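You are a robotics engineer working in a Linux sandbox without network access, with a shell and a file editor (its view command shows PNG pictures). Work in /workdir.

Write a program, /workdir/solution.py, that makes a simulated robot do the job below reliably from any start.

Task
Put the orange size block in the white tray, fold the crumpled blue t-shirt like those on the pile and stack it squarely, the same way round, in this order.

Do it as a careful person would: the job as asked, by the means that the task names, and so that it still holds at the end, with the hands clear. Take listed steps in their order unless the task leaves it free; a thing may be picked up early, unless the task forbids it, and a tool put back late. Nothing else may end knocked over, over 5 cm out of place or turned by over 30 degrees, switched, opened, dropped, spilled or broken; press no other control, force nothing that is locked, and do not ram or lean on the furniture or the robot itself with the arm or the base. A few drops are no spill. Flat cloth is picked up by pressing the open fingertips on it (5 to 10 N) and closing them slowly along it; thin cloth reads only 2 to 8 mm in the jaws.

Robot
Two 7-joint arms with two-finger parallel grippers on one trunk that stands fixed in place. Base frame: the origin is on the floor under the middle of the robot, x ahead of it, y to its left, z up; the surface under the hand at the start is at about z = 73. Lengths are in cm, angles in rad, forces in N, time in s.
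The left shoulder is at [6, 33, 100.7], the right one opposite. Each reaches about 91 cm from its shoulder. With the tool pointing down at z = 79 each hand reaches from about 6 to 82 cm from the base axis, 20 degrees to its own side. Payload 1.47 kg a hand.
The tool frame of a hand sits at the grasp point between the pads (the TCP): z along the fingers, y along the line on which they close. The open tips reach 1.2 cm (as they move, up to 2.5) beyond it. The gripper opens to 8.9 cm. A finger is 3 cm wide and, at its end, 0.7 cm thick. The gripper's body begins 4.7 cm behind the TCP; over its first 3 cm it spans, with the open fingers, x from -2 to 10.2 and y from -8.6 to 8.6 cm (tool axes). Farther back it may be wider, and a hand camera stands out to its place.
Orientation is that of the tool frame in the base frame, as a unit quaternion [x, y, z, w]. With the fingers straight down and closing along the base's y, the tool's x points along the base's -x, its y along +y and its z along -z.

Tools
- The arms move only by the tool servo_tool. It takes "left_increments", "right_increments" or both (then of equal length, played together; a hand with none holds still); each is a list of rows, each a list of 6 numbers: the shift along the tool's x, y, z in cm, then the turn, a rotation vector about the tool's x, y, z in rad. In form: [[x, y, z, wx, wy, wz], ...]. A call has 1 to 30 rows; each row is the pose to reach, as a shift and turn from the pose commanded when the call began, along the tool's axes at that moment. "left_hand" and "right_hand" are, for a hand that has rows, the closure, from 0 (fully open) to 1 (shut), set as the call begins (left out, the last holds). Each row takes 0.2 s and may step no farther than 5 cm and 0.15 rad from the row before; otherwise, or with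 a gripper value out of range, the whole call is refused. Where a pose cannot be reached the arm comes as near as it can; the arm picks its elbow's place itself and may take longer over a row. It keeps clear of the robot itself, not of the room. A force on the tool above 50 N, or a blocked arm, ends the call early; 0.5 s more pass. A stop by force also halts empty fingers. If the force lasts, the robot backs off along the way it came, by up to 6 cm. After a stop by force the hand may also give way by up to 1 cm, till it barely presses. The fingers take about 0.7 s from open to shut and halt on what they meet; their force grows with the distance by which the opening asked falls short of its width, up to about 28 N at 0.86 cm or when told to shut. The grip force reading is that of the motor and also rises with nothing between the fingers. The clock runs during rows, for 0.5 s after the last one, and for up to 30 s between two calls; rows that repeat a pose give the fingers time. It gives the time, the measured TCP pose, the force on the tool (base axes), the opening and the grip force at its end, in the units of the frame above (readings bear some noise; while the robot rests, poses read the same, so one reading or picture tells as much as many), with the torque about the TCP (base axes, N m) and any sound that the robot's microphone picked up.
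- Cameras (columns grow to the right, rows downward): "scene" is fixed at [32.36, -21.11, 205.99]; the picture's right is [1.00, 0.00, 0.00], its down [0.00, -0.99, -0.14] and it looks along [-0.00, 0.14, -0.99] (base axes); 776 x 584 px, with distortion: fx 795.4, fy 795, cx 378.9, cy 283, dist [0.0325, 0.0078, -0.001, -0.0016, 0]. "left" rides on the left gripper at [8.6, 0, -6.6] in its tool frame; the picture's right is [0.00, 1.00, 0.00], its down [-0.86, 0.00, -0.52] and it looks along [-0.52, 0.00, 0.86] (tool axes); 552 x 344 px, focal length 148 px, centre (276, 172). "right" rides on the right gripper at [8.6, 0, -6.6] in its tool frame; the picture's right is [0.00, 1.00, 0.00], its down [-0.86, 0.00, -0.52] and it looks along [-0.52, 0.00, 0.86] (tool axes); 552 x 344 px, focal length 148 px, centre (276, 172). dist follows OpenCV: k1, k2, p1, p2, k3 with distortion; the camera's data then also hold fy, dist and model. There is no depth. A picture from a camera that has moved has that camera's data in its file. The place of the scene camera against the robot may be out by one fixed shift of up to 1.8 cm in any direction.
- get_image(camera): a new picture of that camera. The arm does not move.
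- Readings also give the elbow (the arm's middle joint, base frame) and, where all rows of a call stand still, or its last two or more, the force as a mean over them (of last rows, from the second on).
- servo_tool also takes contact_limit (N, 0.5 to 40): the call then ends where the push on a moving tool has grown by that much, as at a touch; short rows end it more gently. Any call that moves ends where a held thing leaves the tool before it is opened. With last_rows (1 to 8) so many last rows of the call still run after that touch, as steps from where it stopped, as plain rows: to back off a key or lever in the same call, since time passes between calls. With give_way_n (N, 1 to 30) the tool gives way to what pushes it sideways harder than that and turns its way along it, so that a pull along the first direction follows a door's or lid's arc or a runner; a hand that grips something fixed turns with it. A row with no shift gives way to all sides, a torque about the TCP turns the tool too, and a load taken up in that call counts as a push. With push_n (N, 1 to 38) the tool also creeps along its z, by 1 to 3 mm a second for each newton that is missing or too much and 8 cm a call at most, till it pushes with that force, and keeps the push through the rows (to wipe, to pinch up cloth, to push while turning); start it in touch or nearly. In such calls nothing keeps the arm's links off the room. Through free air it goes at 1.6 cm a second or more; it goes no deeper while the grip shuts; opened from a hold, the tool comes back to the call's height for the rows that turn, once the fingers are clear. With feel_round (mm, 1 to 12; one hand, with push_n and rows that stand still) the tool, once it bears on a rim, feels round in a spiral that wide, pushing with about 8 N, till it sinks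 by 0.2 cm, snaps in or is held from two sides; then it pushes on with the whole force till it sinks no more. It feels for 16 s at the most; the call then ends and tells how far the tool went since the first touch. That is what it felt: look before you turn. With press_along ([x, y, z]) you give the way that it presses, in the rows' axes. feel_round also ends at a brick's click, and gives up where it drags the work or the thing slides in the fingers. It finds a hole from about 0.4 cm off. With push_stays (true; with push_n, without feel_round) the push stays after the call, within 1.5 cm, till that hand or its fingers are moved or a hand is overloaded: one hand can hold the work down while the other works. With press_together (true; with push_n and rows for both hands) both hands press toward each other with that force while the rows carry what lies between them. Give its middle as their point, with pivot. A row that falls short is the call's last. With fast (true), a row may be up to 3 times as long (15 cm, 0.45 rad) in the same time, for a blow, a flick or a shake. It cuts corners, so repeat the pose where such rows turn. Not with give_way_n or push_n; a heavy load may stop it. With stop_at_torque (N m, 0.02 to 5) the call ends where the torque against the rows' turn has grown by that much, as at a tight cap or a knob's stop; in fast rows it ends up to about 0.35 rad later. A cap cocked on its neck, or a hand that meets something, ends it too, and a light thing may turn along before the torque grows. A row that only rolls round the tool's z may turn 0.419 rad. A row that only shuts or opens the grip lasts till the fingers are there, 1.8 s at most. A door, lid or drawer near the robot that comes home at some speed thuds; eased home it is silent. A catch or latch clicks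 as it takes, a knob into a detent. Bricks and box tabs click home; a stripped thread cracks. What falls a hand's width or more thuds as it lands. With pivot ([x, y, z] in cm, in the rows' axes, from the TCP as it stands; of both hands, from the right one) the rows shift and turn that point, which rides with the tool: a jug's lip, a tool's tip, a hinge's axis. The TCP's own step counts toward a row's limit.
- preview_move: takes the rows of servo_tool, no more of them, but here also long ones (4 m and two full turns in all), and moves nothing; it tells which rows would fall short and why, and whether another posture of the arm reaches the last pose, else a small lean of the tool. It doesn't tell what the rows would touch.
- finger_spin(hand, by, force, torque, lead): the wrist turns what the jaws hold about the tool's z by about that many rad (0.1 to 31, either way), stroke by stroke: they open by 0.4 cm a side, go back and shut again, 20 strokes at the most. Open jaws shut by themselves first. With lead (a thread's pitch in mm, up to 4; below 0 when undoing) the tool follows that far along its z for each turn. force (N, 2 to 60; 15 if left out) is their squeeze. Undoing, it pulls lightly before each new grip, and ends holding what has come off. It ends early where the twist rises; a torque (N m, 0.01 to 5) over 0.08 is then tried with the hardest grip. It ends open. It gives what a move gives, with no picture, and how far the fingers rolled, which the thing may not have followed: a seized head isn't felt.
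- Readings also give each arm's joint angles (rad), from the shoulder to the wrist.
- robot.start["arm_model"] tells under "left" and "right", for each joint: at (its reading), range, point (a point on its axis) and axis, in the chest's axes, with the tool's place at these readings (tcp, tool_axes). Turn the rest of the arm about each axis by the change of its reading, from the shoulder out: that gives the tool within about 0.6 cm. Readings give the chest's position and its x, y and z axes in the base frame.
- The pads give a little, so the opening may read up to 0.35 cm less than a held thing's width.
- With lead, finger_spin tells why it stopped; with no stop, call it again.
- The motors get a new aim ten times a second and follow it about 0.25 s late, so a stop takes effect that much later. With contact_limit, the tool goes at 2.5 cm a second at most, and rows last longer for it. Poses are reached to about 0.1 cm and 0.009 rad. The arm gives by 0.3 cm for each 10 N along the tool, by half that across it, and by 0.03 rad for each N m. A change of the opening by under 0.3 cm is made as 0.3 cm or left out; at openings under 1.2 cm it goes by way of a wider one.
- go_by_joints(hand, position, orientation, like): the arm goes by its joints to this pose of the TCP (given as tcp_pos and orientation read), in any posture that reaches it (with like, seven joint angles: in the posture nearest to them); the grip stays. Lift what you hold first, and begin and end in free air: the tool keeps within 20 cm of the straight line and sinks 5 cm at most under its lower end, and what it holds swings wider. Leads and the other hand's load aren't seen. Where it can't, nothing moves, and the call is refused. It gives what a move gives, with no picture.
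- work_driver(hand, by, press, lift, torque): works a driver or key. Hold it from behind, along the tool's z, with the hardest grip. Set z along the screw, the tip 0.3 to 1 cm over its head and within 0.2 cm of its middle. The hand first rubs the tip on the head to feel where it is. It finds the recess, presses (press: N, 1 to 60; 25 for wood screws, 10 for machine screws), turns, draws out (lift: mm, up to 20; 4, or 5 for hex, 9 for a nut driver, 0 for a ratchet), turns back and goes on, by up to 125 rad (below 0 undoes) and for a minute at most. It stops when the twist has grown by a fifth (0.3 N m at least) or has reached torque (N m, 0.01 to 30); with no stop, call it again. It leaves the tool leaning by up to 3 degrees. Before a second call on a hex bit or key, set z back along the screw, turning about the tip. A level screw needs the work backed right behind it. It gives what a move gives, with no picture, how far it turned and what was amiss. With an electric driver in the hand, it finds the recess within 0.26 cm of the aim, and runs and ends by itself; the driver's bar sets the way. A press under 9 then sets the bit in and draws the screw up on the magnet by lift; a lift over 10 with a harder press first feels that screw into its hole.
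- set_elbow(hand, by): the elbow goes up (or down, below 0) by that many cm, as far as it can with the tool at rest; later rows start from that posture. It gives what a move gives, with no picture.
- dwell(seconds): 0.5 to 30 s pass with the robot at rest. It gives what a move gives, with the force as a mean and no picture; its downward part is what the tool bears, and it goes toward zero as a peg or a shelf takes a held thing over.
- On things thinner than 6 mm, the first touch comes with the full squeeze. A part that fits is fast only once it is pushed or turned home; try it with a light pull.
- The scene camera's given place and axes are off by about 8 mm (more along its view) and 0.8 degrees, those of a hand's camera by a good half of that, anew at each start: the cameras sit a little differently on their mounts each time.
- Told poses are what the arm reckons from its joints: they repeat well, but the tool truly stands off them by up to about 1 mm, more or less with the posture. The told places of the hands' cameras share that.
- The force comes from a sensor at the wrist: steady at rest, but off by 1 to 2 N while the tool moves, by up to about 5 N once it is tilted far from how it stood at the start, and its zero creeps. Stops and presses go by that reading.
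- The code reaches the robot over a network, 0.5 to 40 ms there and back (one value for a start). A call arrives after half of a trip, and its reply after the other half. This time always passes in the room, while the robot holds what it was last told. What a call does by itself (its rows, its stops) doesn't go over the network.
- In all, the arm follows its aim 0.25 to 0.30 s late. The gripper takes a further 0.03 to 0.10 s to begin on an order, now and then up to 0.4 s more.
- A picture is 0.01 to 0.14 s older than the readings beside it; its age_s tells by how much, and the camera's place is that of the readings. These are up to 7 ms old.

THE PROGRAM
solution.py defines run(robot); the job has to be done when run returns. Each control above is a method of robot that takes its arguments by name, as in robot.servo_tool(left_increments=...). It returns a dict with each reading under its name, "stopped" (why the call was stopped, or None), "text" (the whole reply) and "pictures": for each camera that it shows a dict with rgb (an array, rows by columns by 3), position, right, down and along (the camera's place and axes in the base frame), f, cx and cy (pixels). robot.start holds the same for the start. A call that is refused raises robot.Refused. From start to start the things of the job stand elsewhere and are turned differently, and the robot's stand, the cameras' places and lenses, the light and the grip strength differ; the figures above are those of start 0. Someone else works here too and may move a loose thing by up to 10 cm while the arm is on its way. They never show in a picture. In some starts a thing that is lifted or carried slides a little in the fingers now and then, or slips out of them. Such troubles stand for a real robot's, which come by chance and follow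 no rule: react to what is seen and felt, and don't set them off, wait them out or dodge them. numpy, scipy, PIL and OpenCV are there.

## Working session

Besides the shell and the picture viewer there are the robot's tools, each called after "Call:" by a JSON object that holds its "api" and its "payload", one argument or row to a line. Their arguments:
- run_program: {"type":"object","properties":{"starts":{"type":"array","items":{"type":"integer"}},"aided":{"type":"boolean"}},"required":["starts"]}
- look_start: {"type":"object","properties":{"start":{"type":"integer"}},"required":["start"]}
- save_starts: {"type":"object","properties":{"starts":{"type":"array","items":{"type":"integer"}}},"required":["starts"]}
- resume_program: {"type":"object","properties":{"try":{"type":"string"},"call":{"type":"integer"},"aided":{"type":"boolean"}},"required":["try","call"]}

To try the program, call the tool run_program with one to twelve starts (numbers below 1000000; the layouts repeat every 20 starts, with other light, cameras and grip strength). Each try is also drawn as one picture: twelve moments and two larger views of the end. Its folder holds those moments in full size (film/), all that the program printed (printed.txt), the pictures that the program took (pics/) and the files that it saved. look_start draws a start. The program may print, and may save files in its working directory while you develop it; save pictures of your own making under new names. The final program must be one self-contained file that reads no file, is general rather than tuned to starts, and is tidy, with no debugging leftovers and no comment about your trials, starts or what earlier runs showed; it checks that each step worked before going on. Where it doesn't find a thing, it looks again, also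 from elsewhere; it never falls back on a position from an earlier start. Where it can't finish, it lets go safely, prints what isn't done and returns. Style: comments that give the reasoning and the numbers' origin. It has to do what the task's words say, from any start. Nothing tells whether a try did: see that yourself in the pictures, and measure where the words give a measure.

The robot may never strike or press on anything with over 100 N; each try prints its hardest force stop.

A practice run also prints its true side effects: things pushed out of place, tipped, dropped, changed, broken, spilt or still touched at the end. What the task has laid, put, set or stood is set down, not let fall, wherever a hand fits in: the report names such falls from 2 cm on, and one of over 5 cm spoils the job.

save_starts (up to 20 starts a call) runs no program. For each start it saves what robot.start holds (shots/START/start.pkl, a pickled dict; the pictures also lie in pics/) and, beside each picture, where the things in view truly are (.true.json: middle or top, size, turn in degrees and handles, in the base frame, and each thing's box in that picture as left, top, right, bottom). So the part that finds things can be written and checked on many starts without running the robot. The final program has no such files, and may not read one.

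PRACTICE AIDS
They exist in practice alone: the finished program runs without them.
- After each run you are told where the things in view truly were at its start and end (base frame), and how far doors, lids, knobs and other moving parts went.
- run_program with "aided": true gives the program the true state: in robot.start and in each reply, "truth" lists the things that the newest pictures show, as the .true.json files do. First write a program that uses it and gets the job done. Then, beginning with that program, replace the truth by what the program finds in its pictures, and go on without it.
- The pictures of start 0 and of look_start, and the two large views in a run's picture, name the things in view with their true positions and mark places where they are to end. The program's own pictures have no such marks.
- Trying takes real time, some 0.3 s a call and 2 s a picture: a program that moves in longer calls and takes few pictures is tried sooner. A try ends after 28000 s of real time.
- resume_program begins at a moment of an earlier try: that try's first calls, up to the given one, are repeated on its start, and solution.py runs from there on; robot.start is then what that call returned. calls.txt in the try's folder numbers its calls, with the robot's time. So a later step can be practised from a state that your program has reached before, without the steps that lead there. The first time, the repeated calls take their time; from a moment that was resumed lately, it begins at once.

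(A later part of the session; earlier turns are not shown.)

```bash
cd /workdir; sed -n 278,460p dev/main.py
```

```text
        self.area = cv2.contourArea(contour) * TopView.CELL ** 2
        if self.area < least_area:
            raise Setback(f'the {name} is not in view')
        if cv2.contourArea(contour, oriented=True) < 0:
            contour = contour[::-1]
        filled = cv2.drawContours(np.zeros_like(mask), [contour], -1, 1, -1)
        self.points = TopView.place(np.argwhere(filled)[:, ::-1])
        self.middle = self.points.mean(0)
        line = gaussian_filter1d(TopView.place(contour[:, 0]), 1, axis=0, mode='wrap')
        self.outline = resample(np.vstack([line, line[:1]]), self.STEP)
        depth = [cv2.distanceTransform(m, cv2.DIST_L2, cv2.DIST_MASK_PRECISE) for m in (filled, 1 - filled)]
        self.depths = cv2.GaussianBlur(depth[0] - depth[1], (0, 0), .8) * TopView.CELL

    def depth(self, points):
        """How far points lie inside the outline."""
        return map_coordinates(self.depths, TopView.cell(points).T[::-1], order=1, mode='nearest')

    def refine(self, pattern, frame):
        model = resample(pattern, self.STEP)
        best = least_squares(lambda p: self.depth(Frame(p[:2], p[2]).world(model)), [*frame.origin, frame.angle],
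                             loss='soft_l1', f_scale=.4, x_scale=[1, 1, 5], max_nfev=25)
        return Frame(best.x[:2], best.x[2], np.sqrt(np.mean(best.fun ** 2)))

    def matches(self, pattern, count=4):
        """The frames in which a stretch of the outline follows the pattern, the best first."""
        model = resample(pattern, self.STEP) @ [1, 1j]
        line = self.outline @ [1, 1j]
        starts = np.arange(len(line))
        stretches = line[(starts[:, None] + np.arange(len(model))) % len(line)]
        middles = stretches.mean(1)
        turns = np.exp(1j * np.angle((stretches - middles[:, None]) @ np.conj(model - model.mean())))
        origins = middles - turns * model.mean()
        errors = np.mean(abs(stretches - origins[:, None] - turns[:, None] * model) ** 2, 1)
        dips = starts[(errors <= np.roll(errors, 1)) & (errors < np.roll(errors, -1))]
        frames = [self.refine(pattern, Frame([origins[i].real, origins[i].imag], np.angle(turns[i], deg=True)))
                  for i in dips[np.argsort(errors[dips])][:count]]
        return sorted(frames, key=lambda frame: frame.misfit)

    def farthest(self, way, near=None, radius=4.):
        """The point of the outline that lies farthest along a direction, if asked only near a point."""
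        line = self.outline
        if near is not None:
            distance = norm(line - near)
            line = line[distance < max(radius, distance.min() + 1)]
        return line[np.argmax(line @ way)]

    def inside(self, point, radius=3.):
        """The middle of the cloth round a point of the outline: near the edge, and safely on the cloth."""
        return self.points[norm(self.points - point) < radius].mean(0)

    def edge(self, frame, along, side):
        """How far the patch reaches to one side of a frame's axis, at some way along it."""
        local = frame.local(self.points)
        band = local[abs(local[:, 0] - along) < .75, 1]
        if not len(band):
            raise Setback('the shirt is shorter than it should be')
        return np.percentile(side * band, 99.5) + TopView.CELL / 2


def find_block(view):
    """The orange patch whose size is nearest the block's; glare pales it, so its colour is judged loosely."""
    orange = (view.tint < -.25) & (view.red > .45) & (view.red > 1.15 * view.green)
    best = (3., None)
    for contour in cv2.findContours(orange.astype(np.uint8), cv2.RETR_EXTERNAL, cv2.CHAIN_APPROX_NONE)[0]:
        middle, size, angle = cv2.minAreaRect(view.place(contour[:, 0]).astype(np.float32))
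        error = norm(np.sort(size)[::-1] - BLOCK_SIZE)
        if error < best[0] and middle[0] > NEAR - 3:
            best = (error, Frame(middle, angle if size[0] > size[1] else angle + 90))
    if best[1] is None:
        raise Setback('the orange block is not in view')
    return best[1]


def find_tray(view):
    """The rectangle of the tray's size that covers the most white and has the most table round it."""
    visible = (view.blue > .55) & (abs(view.tint - .05) < .15)
    white = np.where(visible, np.clip((view.tint - .05) * 20, -1, 1), 0).astype(np.float32)
    white[(view.blue < .95) & (white > 0)] = 0
    u, v = np.meshgrid(*[np.arange(-56, 57) * view.CELL] * 2)
    best = (0, None)
    for angle in range(0, 180, 4):
        outside = (abs(Frame([0, 0], angle).local(np.stack([u, v], -1))) - np.array(TRAY_SIZE) / 2).max(-1)
        kernel = np.where(outside < 0, 1., -1. * (outside < 1.5)) * view.CELL ** 2
        score = cv2.filter2D(white, -1, kernel.astype(np.float32), borderType=cv2.BORDER_CONSTANT)
        _, top, _, cell = cv2.minMaxLoc(score)
        if top > best[0]:
            best = (top, Frame(view.place(cell), angle))
    if best[0] < 60:
        raise Setback('the white tray is not in view')
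    return best[1]


# ----------------------------------------------------------------------------------------- job

class Job:
    def __init__(self, robot):
        self.hands = Hands(robot)
        self.refused = robot.Refused
        self.pile_top = TABLE + 2 * FOLDED_HEIGHT
        self.pile = None
        self.random = np.random.default_rng(0)

    # ---- the block

    def overlook_pile(self, attempt=0):
        """A picture of the pile and the tray from the left hand, from a new place on each attempt."""
        shift = 5 * unit(120 * attempt) * (attempt > 0)
        self.hands.move({'left': [self.hands.raised('left', 4), stance('left', [*([38, 8] + shift), 105], -150)]})
        return self.hands.look('left')

    def locate_block(self, picture):
        """The block's frame and the height of what it lies on: the pile if cloth surrounds it."""
        view = TopView(picture, self.pile_top + BLOCK_HEIGHT)
        block = find_block(view)
        if view.cloth[view.within(block, (-5, 5), (-3.5, 3.5))].mean() > .15:
            return block, self.pile_top
        return find_block(TopView(picture, TABLE + BLOCK_HEIGHT)), TABLE

    def block_in_tray(self, picture):
        tray = find_tray(TopView(picture, TABLE + TRAY_HEIGHT))
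        along, across = abs(tray.local(self.locate_block(picture)[0].origin))
        return along < 6.5 and across < 3

    def move_block(self, picture):
        hands = self.hands
        block, surface = self.locate_block(picture)
        tray = find_tray(TopView(picture, TABLE + TRAY_HEIGHT))
        # Things get moved while the arm travels, so hover and look until the block lies where expected.
        for _ in range(5):
            facing = -90 + wrap(block.angle + 90, 180)
            hands.move({'left': [stance('left', [*block.origin, surface + 9], facing)]}, gap=6.5)
            aim = block
            block, surface = self.locate_block(hands.look('left'))
            if norm(block.origin - aim.origin) < 1.2 and abs(wrap(block.angle - aim.angle, 180)) < 8:
                break
        else:
            raise Setback('the block does not lie still')
        # At this opening the tips end 0.5 short of where they are when shut, so they just clear the surface.
        hands.move({'left': [stance('left', [*block.origin, surface + height], facing) for height in (4, .6)]}, 2.5)
        hands.jaws(['left'], 0)
        if not 2.8 < hands.gap('left') < 4.2:
            raise Setback('the block is not between the jaws')
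        # Carry it just clear of the pile and the rim, in case it slips.
        height = max(surface, TABLE + TRAY_HEIGHT) + 1.8
        hands.move({'left': [hands.raised('left', height - surface - .6)]}, 2)
        for _ in range(4):
            facing = -90 + wrap(tray.angle + 90, 180)
            hands.move({'left': [stance('left', [*tray.origin, height], facing)]}, 3.5)
            aim, tray = tray, find_tray(TopView(hands.look('left'), TABLE + TRAY_HEIGHT))
            note('tray', aim.origin, tray.origin, tray.angle)
            if (abs(aim.local(tray.origin)) < (4, 1.5)).all():
                break
        else:
            raise Setback('the tray does not stand still')
        if hands.gap('left') < 2.8:
            raise Setback('the block slipped out')
        hands.move({'left': [stance('left', [*aim.origin, TABLE + 2.2], facing)]}, 1.5)
        hands.move({'left': [hands.raised('left', -2.2)]}, .3, contact_limit=3)
        hands.jaws(['left'], 5.2)
        hands.move({'left': [hands.raised('left', 8)]}, 3)

    def put_block_in_tray(self):
        picture = self.hands.look('left')
        for attempt in range(6):
            try:
                if self.block_in_tray(picture):
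                    return True
                self.move_block(picture)
                picture = self.overlook_pile()
            except Setback as setback:
                note('SETBACK', setback)
                self.put_block_down()
                picture = self.overlook_pile(attempt + 1)
        return False

    def put_block_down(self):
        hands = self.hands
        if hands.stance('left')[2] < TABLE + 10:
            if hands.now['left_finger_force'] > 5 and hands.gap('left') > 2:
                hands.move({'left': [hands.raised('left', -7)]}, .4, contact_limit=3)
            hands.jaws(['left'], 6.5)
            hands.move({'left': [hands.raised('left', 6)]})
```

```bash
cd /workdir; grep -v truth runs/015_start3/log.txt | sed 's/ j=\[[^]]*\]//g' | sed -n 15,140p | cut -c1-220
```

```text
## v00 t=29 call=18 real=52 pile [51.2, 7.1] 177.79 0.70
  19 32.4 servo n=10 R [51.97, -30.75, 113.06] F=[0.2, 0.2, -0.4] g=8.87 
## v01 t=32 call=20 real=59 spread streak  neck 0.69 hem 3.73 apart 45.6 ends 23.8 area 301 print True
  21 36.0 servo n=11 R [54.2, -42.83, 76.9] F=[0.0, 0.5, -0.4] g=3.96 
  22 37.0 servo n=2 push_n R [54.18, -42.8, 76.29] F=[0.3, 0.5, -0.1] g=3.96 
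  23 39.2 servo n=2 push_n R [54.29, -42.84, 75.63] F=[-1.5, 0.8, 6.8] g=0.0 
##  t=39 call=23 real=151 SETBACK the right hand holds no cloth
  24 41.0 servo n=1 L [38.13, 28.0, 103.47] F=[0.1, -0.2, 0.1] g=4.0 R [54.3, -42.86, 75.65] F=[-0.3, 0.2, 0.9] g=4.0 
  25 43.7 servo n=10 R [52.08, -30.86, 112.58] F=[-0.1, 0.8, -0.2] g=4.0 
  26 45.0 go_by n=0 L [38.01, 28.0, 103.54] F=[0.1, -0.1, 0.3] g=4.0 
  27 45.8 go_by n=0 R [52.02, -31.0, 112.99] F=[0.2, 0.4, 0.2] g=4.0 
## v02 t=46 call=28 real=226 spread streak  neck 0.61 hem 3.60 apart 45.4 ends 24.1 area 302 print True
  29 48.7 servo n=10 R [41.05, -26.27, 76.98] F=[0.4, 0.2, 0.1] g=4.0 
  30 49.6 servo n=2 push_n R [41.1, -26.29, 76.43] F=[0.0, 0.3, -0.2] g=4.0 
  31 51.8 servo n=2 push_n R [41.26, -26.28, 75.74] F=[-0.5, 0.2, 6.2] g=0.43 
  32 58.4 servo n=30 R [41.93, -43.97, 88.95] F=[0.3, 0.3, 0.0] g=0.4 
  33 59.9 servo n=4 R [37.9, -55.06, 78.04] F=[0.3, 0.5, -0.2] g=0.4 
  34 61.0 servo n=1 R [37.91, -55.06, 78.04] F=[0.2, 0.3, -0.2] g=4.0 
  35 63.8 servo n=11 R [52.13, -30.97, 112.96] F=[0.2, 0.0, -0.3] g=4.0 
## v03 t=64 call=36 real=513 spread stretch  neck 0.63 hem 1.17 apart 30.2 ends 46.7 area 470 print True
  37 67.7 servo n=16 L [52.73, -16.98, 77.01] F=[0.2, 0.2, 0.6] g=3.47 R [37.27, -57.86, 77.05] F=[0.3, -0.1, -0.2] g=3.53 
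  38 68.7 servo n=2 push_n L [52.72, -16.95, 76.4] F=[-0.2, 0.0, 0.3] g=3.47 R [37.26, -57.8, 76.41] F=[0.2, 0.1, -0.6] g=3.53 
  39 74.5 servo n=2 push_n L [52.86, -17.07, 75.89] F=[-0.1, 0.6, 7.7] g=0.59 R [37.34, -57.82, 75.73] F=[-1.0, 0.7, 6.8] g=0.29 
  40 78.3 servo n=12 L [44.07, -5.37, 112.08] F=[-0.2, -0.1, -0.1] g=0.52 R [44.03, -48.78, 112.1] F=[0.1, 0.0, -0.5] g=0.23 
  41 82.7 servo n=19 L [62.97, -8.04, 76.81] F=[0.2, 0.0, 0.0] g=0.52 R [63.07, -51.83, 76.68] F=[0.3, -0.4, -0.1] g=0.23 
  42 83.8 servo n=1 L [62.95, -8.02, 76.78] F=[0.0, 0.1, 0.1] g=4.03 R [62.98, -51.78, 76.68] F=[0.1, -0.4, -0.1] g=3.96 
  43 87.2 servo n=14 L [38.0, 27.74, 103.71] F=[-0.2, 0.0, 0.2] g=4.03 R [51.94, -31.01, 112.93] F=[0.4, 0.0, -0.5] g=3.96 
## v04 t=87 call=44 real=773 spread hem  neck 0.79 hem 0.18 apart 45.3 ends 49.8 area 1011 print False
  45 90.8 servo n=14 L [34.34, -15.34, 77.14] F=[0.1, 0.8, 0.1] g=3.53 R [34.55, -44.1, 77.09] F=[-0.1, -0.2, -0.1] g=3.44 
  46 91.7 servo n=2 push_n L [34.36, -15.31, 76.47] F=[0.1, 0.0, 0.3] g=3.53 R [34.54, -44.04, 76.49] F=[0.5, 0.0, 0.1] g=3.44 
  47 94.5 servo n=2 push_n L [34.4, -15.49, 75.79] F=[-0.8, 0.1, 6.4] g=0.2 R [34.67, -44.12, 75.68] F=[0.0, 0.7, 4.9] g=0.0 
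##  t=94 call=47 real=830 SETBACK the right hand holds no cloth
  48 95.5 servo n=2 L [34.37, -15.32, 83.12] F=[0.0, -0.3, -0.1] g=0.2 
  49 97.5 servo n=1 L [34.38, -15.33, 83.12] F=[-0.2, -0.1, 0.0] g=3.96 R [34.68, -44.13, 75.73] F=[-0.1, -0.1, 0.5] g=4.0 
  50 101.0 servo n=14 L [37.85, 28.0, 103.73] F=[-0.5, -0.1, 0.3] g=4.0 R [51.8, -30.92, 112.89] F=[0.5, -0.5, -0.2] g=4.0 
  51 101.8 go_by n=0 L [38.0, 27.97, 103.53] F=[-0.2, 0.0, 0.3] g=4.0 
  52 103.1 go_by n=0 R [52.04, -31.05, 113.03] F=[0.0, -0.1, -0.5] g=4.0 
## v05 t=103 call=53 real=877 spread hem  neck 0.78 hem 0.36 apart 45.2 ends 48.4 area 995 print False
  54 106.8 servo n=14 L [34.13, -15.62, 76.9] F=[-0.1, -0.1, 0.2] g=3.47 R [35.97, -43.77, 76.97] F=[0.2, -0.5, 0.0] g=3.47 
  55 107.8 servo n=2 push_n L [34.16, -15.55, 76.32] F=[-0.1, 0.2, 0.2] g=3.47 R [35.96, -43.78, 76.36] F=[-0.1, 0.0, -0.3] g=3.47 
  56 109.5 servo n=2 push_n L [34.2, -15.63, 75.66] F=[-1.1, 1.5, 7.5] g=0.0 R [36.0, -43.78, 75.94] F=[-1.3, -0.4, 6.3] g=0.2 
##  t=110 call=56 real=914 SETBACK the left hand holds no cloth
  57 111.3 servo n=2 R [36.02, -43.68, 83.25] F=[0.0, 0.0, -0.3] g=0.2 
  58 113.0 servo n=1 L [34.26, -15.68, 75.69] F=[0.9, -0.3, 2.7] g=4.0 R [36.01, -43.69, 83.24] F=[-0.1, -0.2, -0.2] g=3.96 
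  59 117.2 servo n=14 L [37.9, 27.99, 103.17] F=[-0.2, -0.1, 0.4] g=4.0 R [52.03, -30.96, 113.02] F=[-0.1, -0.2, -0.3] g=4.0 
  60 118.0 go_by n=0 L [38.04, 28.01, 103.46] F=[-0.1, 0.1, 0.1] g=4.0 
  61 118.8 go_by n=0 R [51.97, -31.04, 113.02] F=[-0.1, -0.6, -0.4] g=4.0 
## v06 t=119 call=62 real=967 spread edge  neck 0.79 hem 0.33 apart 45.3 ends 48.9 area 1004 print False
  63 123.1 servo n=14 L [33.33, -15.69, 77.14] F=[0.1, -0.2, 0.3] g=3.47 R [33.49, -40.59, 76.97] F=[0.1, -0.3, -0.1] g=3.47 
  64 124.1 servo n=2 push_n L [33.3, -15.68, 76.57] F=[-0.2, 0.0, 0.3] g=3.47 R [33.49, -40.59, 76.41] F=[0.2, -0.3, -0.1] g=3.47 
  65 126.9 servo n=2 push_n L [33.4, -15.78, 75.66] F=[-1.2, 1.6, 7.5] g=0.0 R [33.6, -40.69, 75.77] F=[-1.0, -0.7, 6.7] g=0.13 
##  t=127 call=65 real=1015 SETBACK the left hand holds no cloth
  66 127.8 servo n=2 R [33.44, -40.59, 83.18] F=[0.5, 0.3, -0.7] g=0.07 
  67 129.4 servo n=1 L [33.45, -15.81, 75.7] F=[0.8, -0.2, 2.4] g=3.96 R [33.49, -40.6, 83.18] F=[0.2, 0.1, -0.4] g=4.0 
  68 132.8 servo n=14 L [38.1, 28.01, 103.26] F=[-0.1, -0.2, -0.1] g=4.0 R [52.04, -31.21, 113.05] F=[0.1, -0.3, -0.1] g=4.0 
  69 133.6 go_by n=0 L [37.94, 28.0, 103.48] F=[-0.1, -0.1, 0.3] g=4.0 
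  70 134.4 go_by n=0 R [52.01, -31.0, 112.95] F=[0.2, -0.1, -0.3] g=4.0 
## v07 t=134 call=71 real=1058 spread hem  neck 0.81 hem 0.45 apart 37.7 ends 48.7 area 996 print False
  72 138.2 servo n=14 L [32.52, -15.98, 76.96] F=[-0.1, 0.0, 0.2] g=3.47 R [32.49, -43.65, 77.09] F=[0.1, -0.1, 0.1] g=3.47 
  73 139.2 servo n=2 push_n L [32.51, -15.93, 76.39] F=[0.1, 0.1, 0.3] g=3.47 R [32.47, -43.66, 76.63] F=[0.1, -0.3, 0.3] g=3.47 
  74 141.6 servo n=2 push_n L [32.57, -16.0, 75.65] F=[-1.3, 1.4, 7.6] g=0.0 R [32.57, -43.66, 75.73] F=[-0.9, -0.9, 5.9] g=0.0 
##  t=142 call=74 real=1102 SETBACK the left hand holds no cloth
  75 143.7 servo n=1 L [32.6, -16.0, 75.77] F=[0.2, -0.2, 1.1] g=4.0 R [32.55, -43.67, 75.81] F=[-0.1, -0.2, -0.2] g=4.0 
  76 147.8 servo n=14 L [37.96, 28.07, 102.97] F=[0.0, -0.4, 0.2] g=4.0 R [51.91, -31.0, 112.76] F=[0.0, -0.6, -0.1] g=4.0 
  77 148.6 go_by n=0 L [38.06, 27.93, 103.55] F=[-0.1, -0.3, 0.4] g=4.0 
  78 149.4 go_by n=0 R [52.07, -31.02, 112.99] F=[0.0, -0.2, -0.1] g=4.0 
## v08 t=149 call=79 real=1140 spread hem  neck 0.82 hem 0.35 apart 17.5 ends 48.8 area 1001 print True
  80 153.8 servo n=14 L [32.33, -15.81, 76.89] F=[0.0, -0.1, 0.4] g=3.47 R [32.6, -43.77, 77.07] F=[-0.4, -0.6, -0.3] g=3.47 
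  81 154.8 servo n=2 push_n L [32.34, -15.82, 76.35] F=[0.0, 0.0, 0.2] g=3.47 R [32.58, -43.75, 76.52] F=[0.2, -0.3, -0.1] g=3.47 
  82 157.1 servo n=2 push_n L [32.42, -15.88, 75.66] F=[-1.7, 0.8, 7.6] g=0.0 R [32.64, -43.82, 75.72] F=[-0.4, 0.7, 5.7] g=0.0 
##  t=157 call=82 real=1172 SETBACK the left hand holds no cloth
  83 158.7 servo n=1 L [32.44, -15.88, 75.7] F=[0.9, -0.2, 2.6] g=3.96 R [32.67, -43.82, 75.74] F=[1.1, -0.2, 1.9] g=4.0 
  84 162.2 servo n=14 L [37.69, 28.12, 103.19] F=[0.2, 0.2, 0.3] g=4.0 R [51.97, -30.83, 112.66] F=[0.3, -0.4, -0.4] g=4.0 
  85 163.2 go_by n=0 L [38.05, 28.01, 103.47] F=[-0.1, -0.1, 0.2] g=4.0 
  86 164.0 go_by n=0 R [52.05, -30.95, 113.0] F=[0.0, -0.1, -0.2] g=4.0 
## v09 t=164 call=87 real=1205 spread edge  neck 0.81 hem 0.32 apart 18.6 ends 49.2 area 1008 print True
  88 167.7 servo n=15 L [31.15, -15.58, 76.95] F=[0.1, 0.0, 0.6] g=3.47 R [30.54, -40.83, 76.95] F=[0.0, -0.1, -0.1] g=3.47 
  89 168.7 servo n=2 push_n L [31.17, -15.52, 76.42] F=[0.0, -0.2, 0.4] g=3.47 R [30.52, -40.81, 76.4] F=[0.2, -0.1, -0.2] g=3.47 
  90 171.1 servo n=2 push_n L [31.29, -15.58, 75.66] F=[-1.3, 1.5, 8.1] g=0.0 R [30.62, -40.8, 75.72] F=[-0.5, -0.8, 5.3] g=0.16 
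##  t=171 call=90 real=1249 SETBACK the left hand holds no cloth
  91 172.0 servo n=2 R [30.55, -40.77, 83.3] F=[0.6, -0.1, 0.1] g=0.16 
  92 174.0 servo n=1 L [31.28, -15.58, 75.72] F=[0.0, 0.0, 1.0] g=4.0 R [30.56, -40.77, 83.28] F=[0.1, -0.1, -0.2] g=3.96 
  93 178.5 servo n=15 L [37.77, 28.11, 103.05] F=[0.0, 0.0, 0.5] g=4.0 R [51.83, -30.87, 112.96] F=[-0.3, -0.2, -0.3] g=3.96 
  94 179.3 go_by n=0 L [38.0, 28.05, 103.48] F=[0.0, -0.1, 0.2] g=4.0 
  95 180.2 go_by n=0 R [52.01, -31.02, 112.92] F=[-0.1, -0.5, -0.4] g=3.96 
  96 180.9 servo n=1 L [38.05, 28.0, 103.46] F=[0.1, -0.1, 0.4] g=4.0 R [52.0, -31.0, 112.93] F=[-0.1, -0.3, -0.4] g=3.96 
  97 181.7 go_by n=0 L [38.05, 28.0, 103.46] F=[0.0, -0.2, 0.3] g=4.0 
  98 182.5 go_by n=0 R [52.0, -31.0, 112.93] F=[0.0, -0.2, -0.3] g=3.96 
END t=182 real=1308
```

View /workdir/dev/b.png

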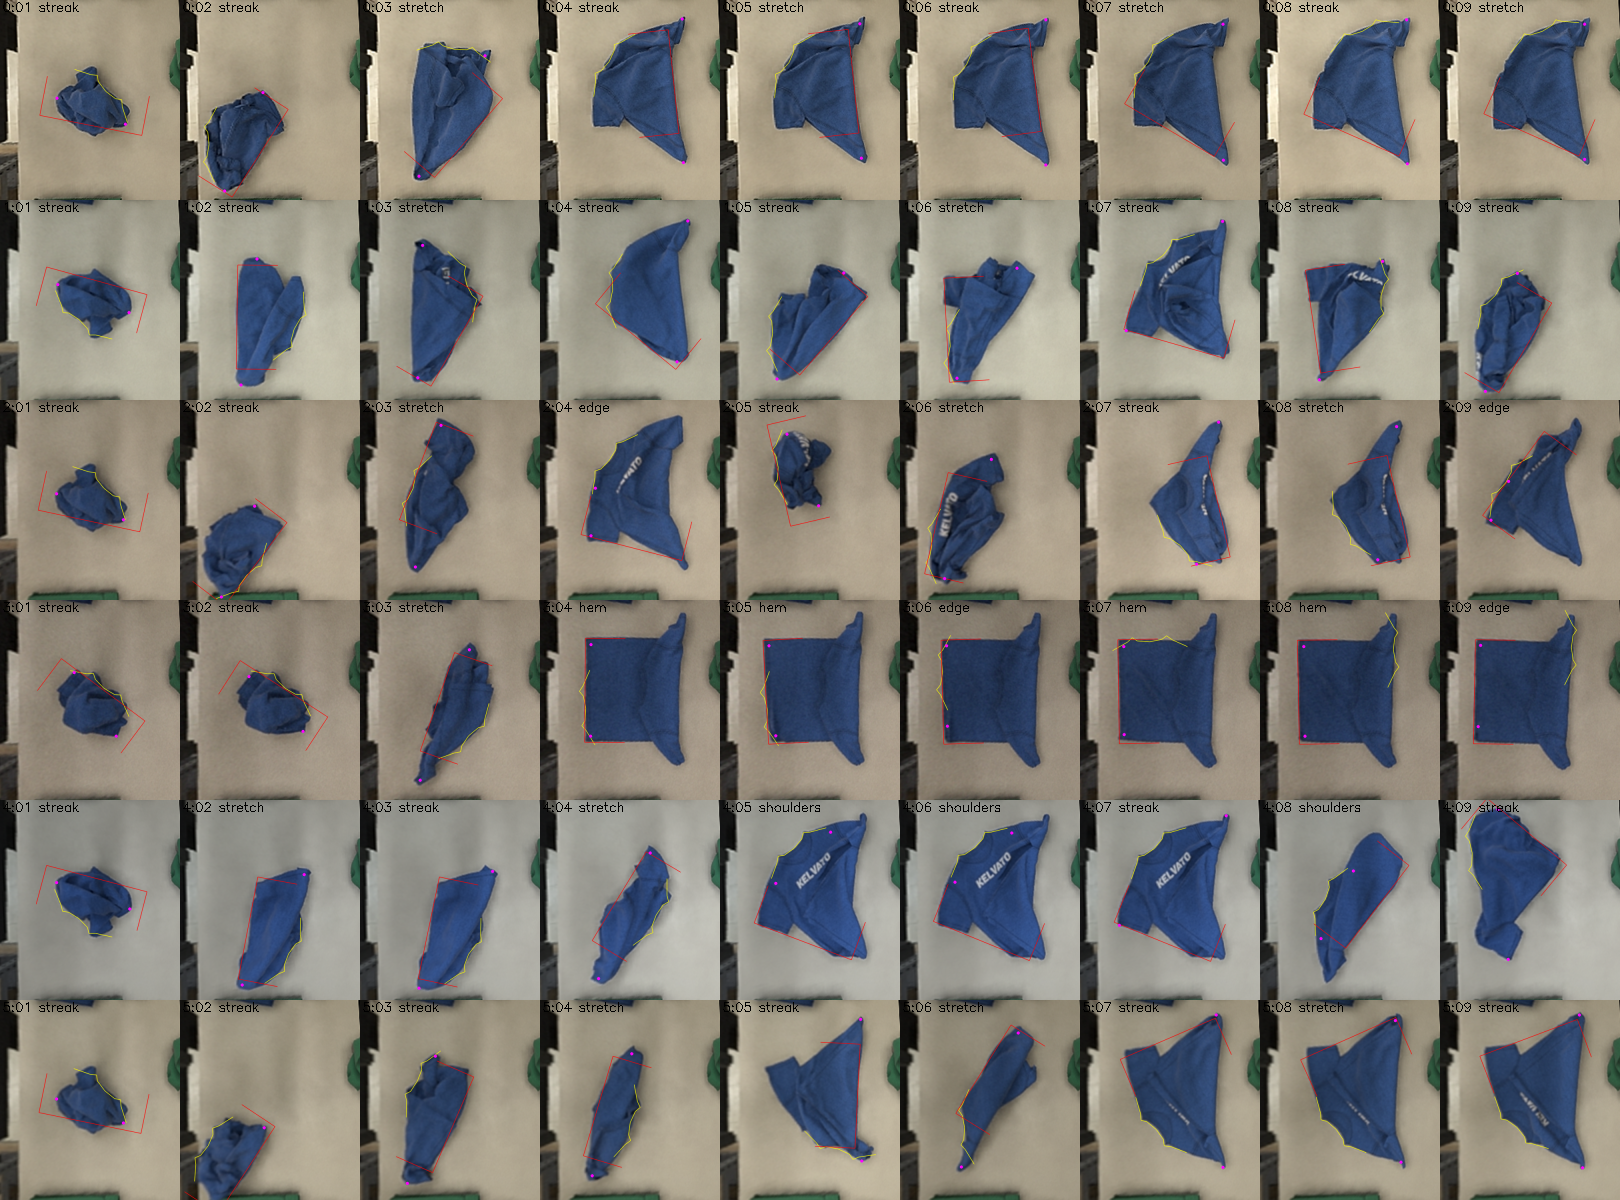

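View /workdir/dev/a.png

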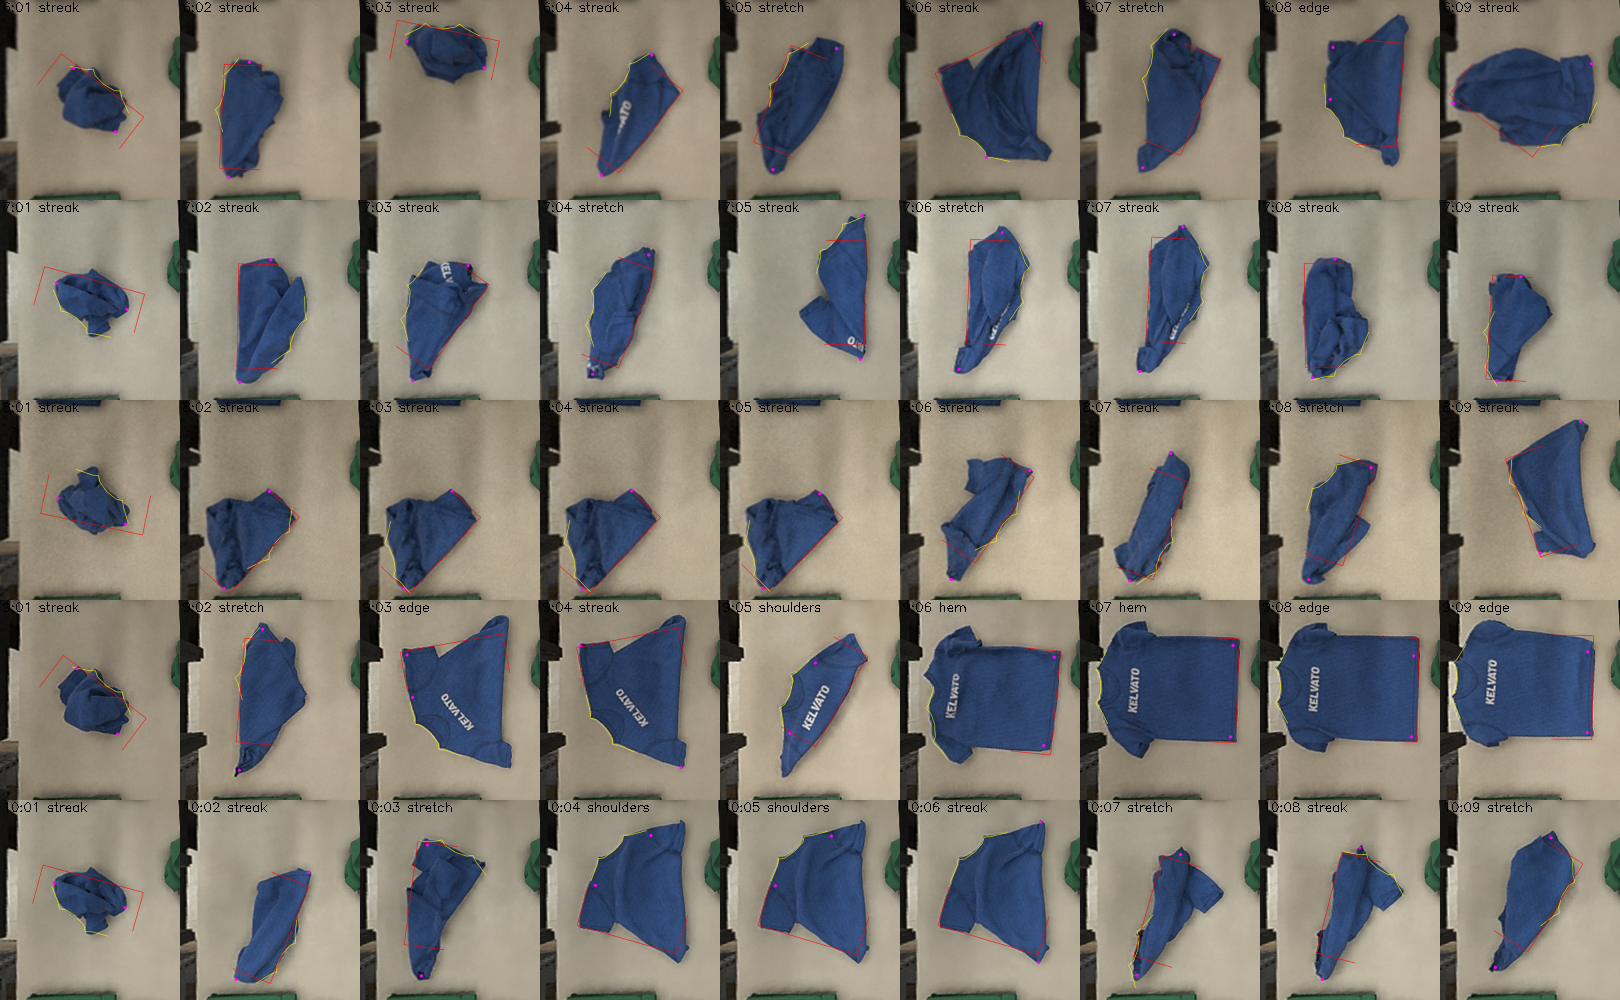

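```bash
cd /workdir; sed -n 460,490p dev/main.py; for s in 0 1 2 4 5 6 7 8 9 10; do echo "== $s"; grep "^##" runs/015_start$s/log.txt | grep -v "tray\|pile" | cut -c1-150; done
```

```text
    # ---- looking at the shirts

    def locate_pile(self):
        """The frame of the top shirt, seen by the camera that also sees the packet, so its errors cancel."""
        spot = np.array([36., 4.]) if self.pile is None else self.pile.world([12, 0]) - [4, 0]
        self.hands.move({'right': [stance('right', [*spot, 107], 0)]})
        view = TopView(self.hands.look('right'), self.pile_top - 1)
        patch = Patch(view.cloth & (view.Y > spot[1] - 22), 'pile', 300)
        frame = patch.matches(FOLDED)[0]
        note('pile', frame.origin, frame.angle, frame.misfit, view=view, lines=[frame.world(FOLDED)])
        return view, patch, frame

    def survey(self, z=TABLE + .4):
        self.hands.withdraw()
        view = TopView(self.hands.look('right'), z)
        # Seen from the side, the pile's top seems to lie farther off; its foot stands where it is.
        pile = view.within(self.pile, (-8, FOLDED_LENGTH + 8), (-25, FOLDED_HALF_WIDTH + 2.5))
        return view, Patch(view.cloth & ~pile, 'crumpled shirt', 60)

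    # ---- spreading the shirt

    def streak(self, shirt, tip):
        """Hang the shirt from one tip and draw it out across the table: the far end is then a corner."""
        spot = shirt.inside(tip)
        own = bearing('right', spot)
        facing = own + wrap(heading(tip - shirt.inside(tip, 8)) - own, 180)
        if spot[0] > FAR - 10:
            facing = own + wrap(facing - own + 180, 360)
        self.hands.pinch({'right': (spot, facing)}, gap=4)
        # No two points of the shirt lie more than 49 apart.
== 0
## v01 t=32 call=20 real=58 spread streak  neck 0.75 hem 4.12 apart 31.0 ends 22.9 area 277 print True
## v02 t=49 call=28 real=456 spread streak  neck 0.50 hem 1.37 apart 28.0 ends 33.0 area 466 print False
## v03 t=72 call=36 real=731 spread stretch  neck 0.59 hem 1.43 apart 28.9 ends 46.0 area 765 print False
## v04 t=96 call=44 real=962 spread streak  neck 0.44 hem 1.45 apart 24.7 ends 44.9 area 771 print False
##  t=102 call=47 real=999 SETBACK the right hand holds no cloth
## v05 t=110 call=52 real=1035 spread stretch  neck 0.50 hem 1.46 apart 24.5 ends 44.8 area 770 print False
## v06 t=131 call=60 real=1221 spread streak  neck 0.52 hem 1.63 apart 23.3 ends 45.4 area 811 print False
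##  t=136 call=63 real=1250 SETBACK the right hand holds no cloth
## v07 t=143 call=68 real=1275 spread stretch  neck 0.51 hem 1.56 apart 33.9 ends 45.3 area 809 print False
## v08 t=165 call=76 real=1447 spread streak  neck 0.51 hem 1.53 apart 16.0 ends 45.1 area 833 print True
##  t=171 call=79 real=1480 SETBACK the right hand holds no cloth
## v09 t=177 call=84 real=1515 spread stretch  neck 0.51 hem 1.53 apart 16.1 ends 45.1 area 833 print True
== 1
## v01 t=31 call=20 real=56 spread streak  neck 0.73 hem 3.90 apart 29.0 ends 23.9 area 294 print False
## v02 t=49 call=28 real=444 spread streak  neck 0.58 hem 1.28 apart 24.4 ends 39.7 area 591 print False
## v03 t=72 call=36 real=709 spread stretch  neck 0.70 hem 1.49 apart 42.3 ends 44.2 area 611 print False
## v04 t=96 call=44 real=932 spread streak  neck 0.53 hem 1.76 apart 41.0 ends 44.2 area 739 print False
## v05 t=115 call=52 real=1102 spread streak  neck 0.63 hem 1.16 apart 30.2 ends 39.1 area 587 print False
## v06 t=138 call=60 real=1308 spread stretch  neck 0.63 hem 1.39 apart 44.5 ends 42.0 area 586 print True
## v07 t=160 call=68 real=1518 spread streak  neck 0.50 hem 1.34 apart 21.1 ends 45.5 area 815 print False
## v08 t=183 call=76 real=1685 spread streak  neck 0.54 hem 1.47 apart 20.2 ends 42.0 area 568 print True
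## v09 t=203 call=83 real=1841 spread streak  neck 0.46 hem 1.38 apart 27.3 ends 38.2 area 489 print False
== 2
## v01 t=31 call=20 real=65 spread streak  neck 0.74 hem 4.35 apart 31.4 ends 22.3 area 261 print True
## v02 t=48 call=28 real=472 spread streak  neck 0.66 hem 1.80 apart 45.1 ends 30.2 area 414 print True
## v03 t=69 call=36 real=706 spread stretch  neck 0.61 hem 1.91 apart 44.9 ends 48.0 area 581 print True
## v04 t=92 call=44 real=935 spread edge  neck 0.30 hem 1.58 apart 23.4 ends 47.8 area 866 print True
##  t=103 call=48 real=1018 SETBACK the right arm fell short
## v05 t=113 call=54 real=1093 spread streak  neck 0.80 hem 3.74 apart 44.8 ends 24.5 area 266 print True
## v06 t=134 call=62 real=1318 spread stretch  neck 0.63 hem 1.65 apart 45.5 ends 42.9 area 569 print True
## v07 t=160 call=70 real=1613 spread streak  neck 0.62 hem 1.27 apart 29.6 ends 45.0 area 565 print False
##  t=165 call=73 real=1643 SETBACK the right hand holds no cloth
## v08 t=175 call=78 real=1678 spread stretch  neck 0.65 hem 1.26 apart 24.7 ends 44.9 area 564 print False
## v09 t=196 call=86 real=1806 spread edge  neck 0.63 hem 1.09 apart 45.5 ends 45.7 area 680 print False
##  t=204 call=89 real=1834 SETBACK the right hand holds no cloth
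== 4
## v01 t=31 call=20 real=59 spread streak  neck 0.73 hem 3.75 apart 28.7 ends 24.3 area 304 print False
## v02 t=47 call=28 real=401 spread stretch  neck 0.45 hem 1.41 apart 28.6 ends 42.5 area 511 print True
##  t=54 call=31 real=465 SETBACK the right hand holds no cloth
## v03 t=63 call=37 real=529 spread streak  neck 0.46 hem 1.37 apart 28.7 ends 43.2 area 525 print True
## v04 t=80 call=45 real=724 spread stretch  neck 0.67 hem 1.52 apart 29.0 ends 45.3 area 454 print True
## v05 t=99 call=53 real=889 spread shoulders  neck 0.30 hem 1.13 apart 21.8 ends 47.3 area 947 print True
##  t=106 call=56 real=916 SETBACK the left hand holds no cloth
## v06 t=114 call=61 real=946 spread shoulders  neck 0.28 hem 1.17 apart 21.9 ends 48.0 area 950 print True
##  t=122 call=64 real=985 SETBACK the left hand holds no cloth
## v07 t=131 call=69 real=1022 spread streak  neck 0.20 hem 1.11 apart 22.3 ends 47.9 area 943 print True
## v08 t=151 call=77 real=1194 spread shoulders  neck 0.23 hem 1.61 apart 28.8 ends 49.0 area 597 print True
## v09 t=176 call=85 real=1516 spread streak  neck 0.54 hem 1.53 apart 28.1 ends 47.0 area 777 print False
##  t=183 call=88 real=1551 SETBACK the right hand holds no cloth
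== 5
## v01 t=32 call=20 real=66 spread streak  neck 0.75 hem 4.40 apart 31.6 ends 22.1 area 257 print True
## v02 t=50 call=28 real=514 spread streak  neck 0.54 hem 2.51 apart 27.7 ends 28.7 area 343 print True
## v03 t=68 call=36 real=721 spread streak  neck 0.61 hem 1.24 apart 27.5 ends 40.8 area 501 print False
## v04 t=85 call=44 real=890 spread stretch  neck 0.51 hem 1.42 apart 30.8 ends 43.2 area 390 print True
## v05 t=104 call=52 real=1094 spread streak  neck 0.62 hem 1.15 apart 42.1 ends 44.3 area 729 print True
## v06 t=122 call=60 real=1234 spread stretch  neck 0.57 hem 1.22 apart 44.6 ends 48.6 area 432 print False
## v07 t=141 call=68 real=1427 spread streak  neck 0.24 hem 1.50 apart 24.4 ends 47.7 area 867 print False
##  t=146 call=71 real=1468 SETBACK the right hand holds no cloth
## v08 t=154 call=76 real=1499 spread stretch  neck 0.23 hem 1.55 apart 24.8 ends 47.5 area 866 print True
## v09 t=175 call=84 real=1655 spread streak  neck 0.21 hem 1.53 apart 23.1 ends 47.9 area 867 print True
##  t=181 call=87 real=1676 SETBACK the right hand holds no cloth
== 6
## v01 t=31 call=20 real=67 spread streak  neck 0.69 hem 3.76 apart 45.5 ends 23.8 area 295 print True
## v02 t=52 call=28 real=469 spread streak  neck 0.61 hem 0.97 apart 45.3 ends 36.5 area 488 print False
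##  t=66 call=32 real=610 SETBACK stopped in row 14 (right hand): the held thing left the tool; the commanded pose is now the measured one
## v03 t=71 call=37 real=629 spread streak  neck 0.47 hem 3.25 apart 45.3 ends 25.5 area 315 print True
## v04 t=88 call=45 real=799 spread streak  neck 0.62 hem 1.17 apart 26.6 ends 40.7 area 493 print False
## v05 t=108 call=52 real=954 spread stretch  neck 0.56 hem 1.87 apart 45.1 ends 45.7 area 619 print False
## v06 t=131 call=60 real=1161 spread streak  neck 0.23 hem 1.23 apart 23.5 ends 45.1 area 919 print False
## v07 t=150 call=68 real=1307 spread stretch  neck 0.62 hem 1.24 apart 23.3 ends 45.7 area 652 print False
## v08 t=171 call=76 real=1495 spread edge  neck 0.32 hem 1.45 apart 25.6 ends 46.8 area 774 print False
## v09 t=193 call=84 real=1646 spread streak  neck 0.53 hem 1.69 apart 37.5 ends 44.9 area 972 print False
##  t=196 call=85 real=1650 SETBACK the right arm fell short
== 7
## v01 t=31 call=20 real=55 spread streak  neck 0.73 hem 3.98 apart 29.2 ends 23.5 area 286 print False
## v02 t=47 call=28 real=567 spread streak  neck 0.68 hem 1.18 apart 25.0 ends 39.5 area 599 print False
## v03 t=67 call=35 real=786 spread streak  neck 0.63 hem 1.16 apart 25.4 ends 39.9 area 531 print False
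## v04 t=89 call=42 real=979 spread stretch  neck 0.46 hem 1.38 apart 28.0 ends 44.1 area 488 print True
## v05 t=109 call=50 real=1191 spread streak  neck 0.47 hem 1.13 apart 36.8 ends 44.9 area 548 print True
## v06 t=132 call=58 real=1386 spread stretch  neck 0.51 hem 1.49 apart 25.7 ends 47.6 area 570 print False
##  t=139 call=61 real=1446 SETBACK the right hand holds no cloth
## v07 t=150 call=67 real=1551 spread streak  neck 0.52 hem 1.48 apart 25.9 ends 47.1 area 568 print False
## v08 t=172 call=75 real=1732 spread streak  neck 0.56 hem 1.27 apart 34.1 ends 37.7 area 543 print True
## v09 t=195 call=83 real=1871 spread streak  neck 0.70 hem 0.89 apart 45.3 ends 33.5 area 413 print True
== 8
## v01 t=32 call=20 real=68 spread streak  neck 0.74 hem 4.28 apart 31.4 ends 22.5 area 265 print True
## v02 t=50 call=28 real=430 spread streak  neck 0.69 hem 1.17 apart 45.2 ends 33.5 area 513 print False
##  t=56 call=31 real=490 SETBACK the right hand holds no cloth
## v03 t=63 call=36 real=536 spread streak  neck 0.68 hem 1.10 apart 34.3 ends 34.0 area 522 print True
##  t=69 call=39 real=561 SETBACK the right hand holds no cloth
## v04 t=75 call=44 real=589 spread streak  neck 0.69 hem 1.12 apart 34.1 ends 34.2 area 521 print False
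##  t=81 call=47 real=615 SETBACK the right hand holds no cloth
## v05 t=87 call=52 real=643 spread streak  neck 0.67 hem 1.05 apart 34.5 ends 34.5 area 528 print False
## v06 t=108 call=60 real=838 spread streak  neck 0.66 hem 1.32 apart 45.4 ends 41.9 area 520 print True
## v07 t=132 call=68 real=1057 spread streak  neck 0.64 hem 1.46 apart 45.3 ends 41.9 area 432 print True
## v08 t=150 call=76 real=1227 spread stretch  neck 0.41 hem 1.74 apart 30.3 ends 42.8 area 520 print True
## v09 t=176 call=84 real=1482 spread streak  neck 0.68 hem 1.21 apart 44.7 ends 42.9 area 713 print False
== 9
## v01 t=31 call=20 real=67 spread streak  neck 0.66 hem 3.61 apart 45.6 ends 24.2 area 309 print True
## v02 t=52 call=28 real=414 spread stretch  neck 0.62 hem 1.48 apart 45.6 ends 47.6 area 607 print False
## v03 t=75 call=36 real=649 spread edge  neck 0.14 hem 1.41 apart 20.5 ends 47.1 area 1020 print True
##  t=86 call=39 real=734 SETBACK the right hand holds no cloth
## v04 t=96 call=45 real=780 spread streak  neck 0.14 hem 1.30 apart 21.3 ends 49.4 area 1020 print True
## v05 t=120 call=53 real=956 spread shoulders  neck 0.17 hem 1.47 apart 27.5 ends 49.4 area 552 print True
## v06 t=144 call=61 real=1202 spread hem  neck 0.69 hem 0.46 apart 12.0 ends 47.9 area 1308 print False
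## v07 t=167 call=69 real=1356 spread hem  neck 0.36 hem 0.16 apart 0.8 ends 50.2 area 1418 print True
## v08 t=190 call=77 real=1533 spread edge  neck 0.37 hem 0.19 apart 1.0 ends 50.4 area 1419 print True
## v09 t=213 call=85 real=1668 spread edge  neck 0.34 hem 0.69 apart 1.5 ends 49.8 area 1391 print True
##  t=220 call=88 real=1699 SETBACK the right hand holds no cloth
== 10
## v01 t=30 call=20 real=64 spread streak  neck 0.76 hem 4.06 apart 29.5 ends 23.3 area 278 print False
## v02 t=47 call=28 real=374 spread streak  neck 0.50 hem 1.40 apart 45.7 ends 40.4 area 455 print True
## v03 t=69 call=36 real=643 spread stretch  neck 0.62 hem 1.36 apart 34.8 ends 43.8 area 559 print False
## v04 t=92 call=44 real=874 spread shoulders  neck 0.19 hem 1.26 apart 21.3 ends 43.9 area 948 print False
##  t=100 call=47 real=916 SETBACK the left hand holds no cloth
## v05 t=110 call=52 real=964 spread shoulders  neck 0.21 hem 1.24 apart 21.6 ends 44.1 area 939 print False
##  t=117 call=55 real=997 SETBACK the left hand holds no cloth
## v06 t=125 call=60 real=1033 spread streak  neck 0.26 hem 1.22 apart 21.8 ends 43.9 area 929 print False
## v07 t=145 call=68 real=1195 spread stretch  neck 0.69 hem 1.50 apart 46.6 ends 43.3 area 467 print False
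##  t=156 call=71 real=1276 SETBACK the right hand holds no cloth
## v08 t=165 call=77 real=1338 spread streak  neck 0.61 hem 1.35 apart 34.5 ends 42.7 area 477 print False
## v09 t=193 call=85 real=1592 spread stretch  neck 0.60 hem 1.35 apart 45.1 ends 47.1 area 574 print False
##  t=207 call=89 real=1692 SETBACK the left hand holds no cloth
```

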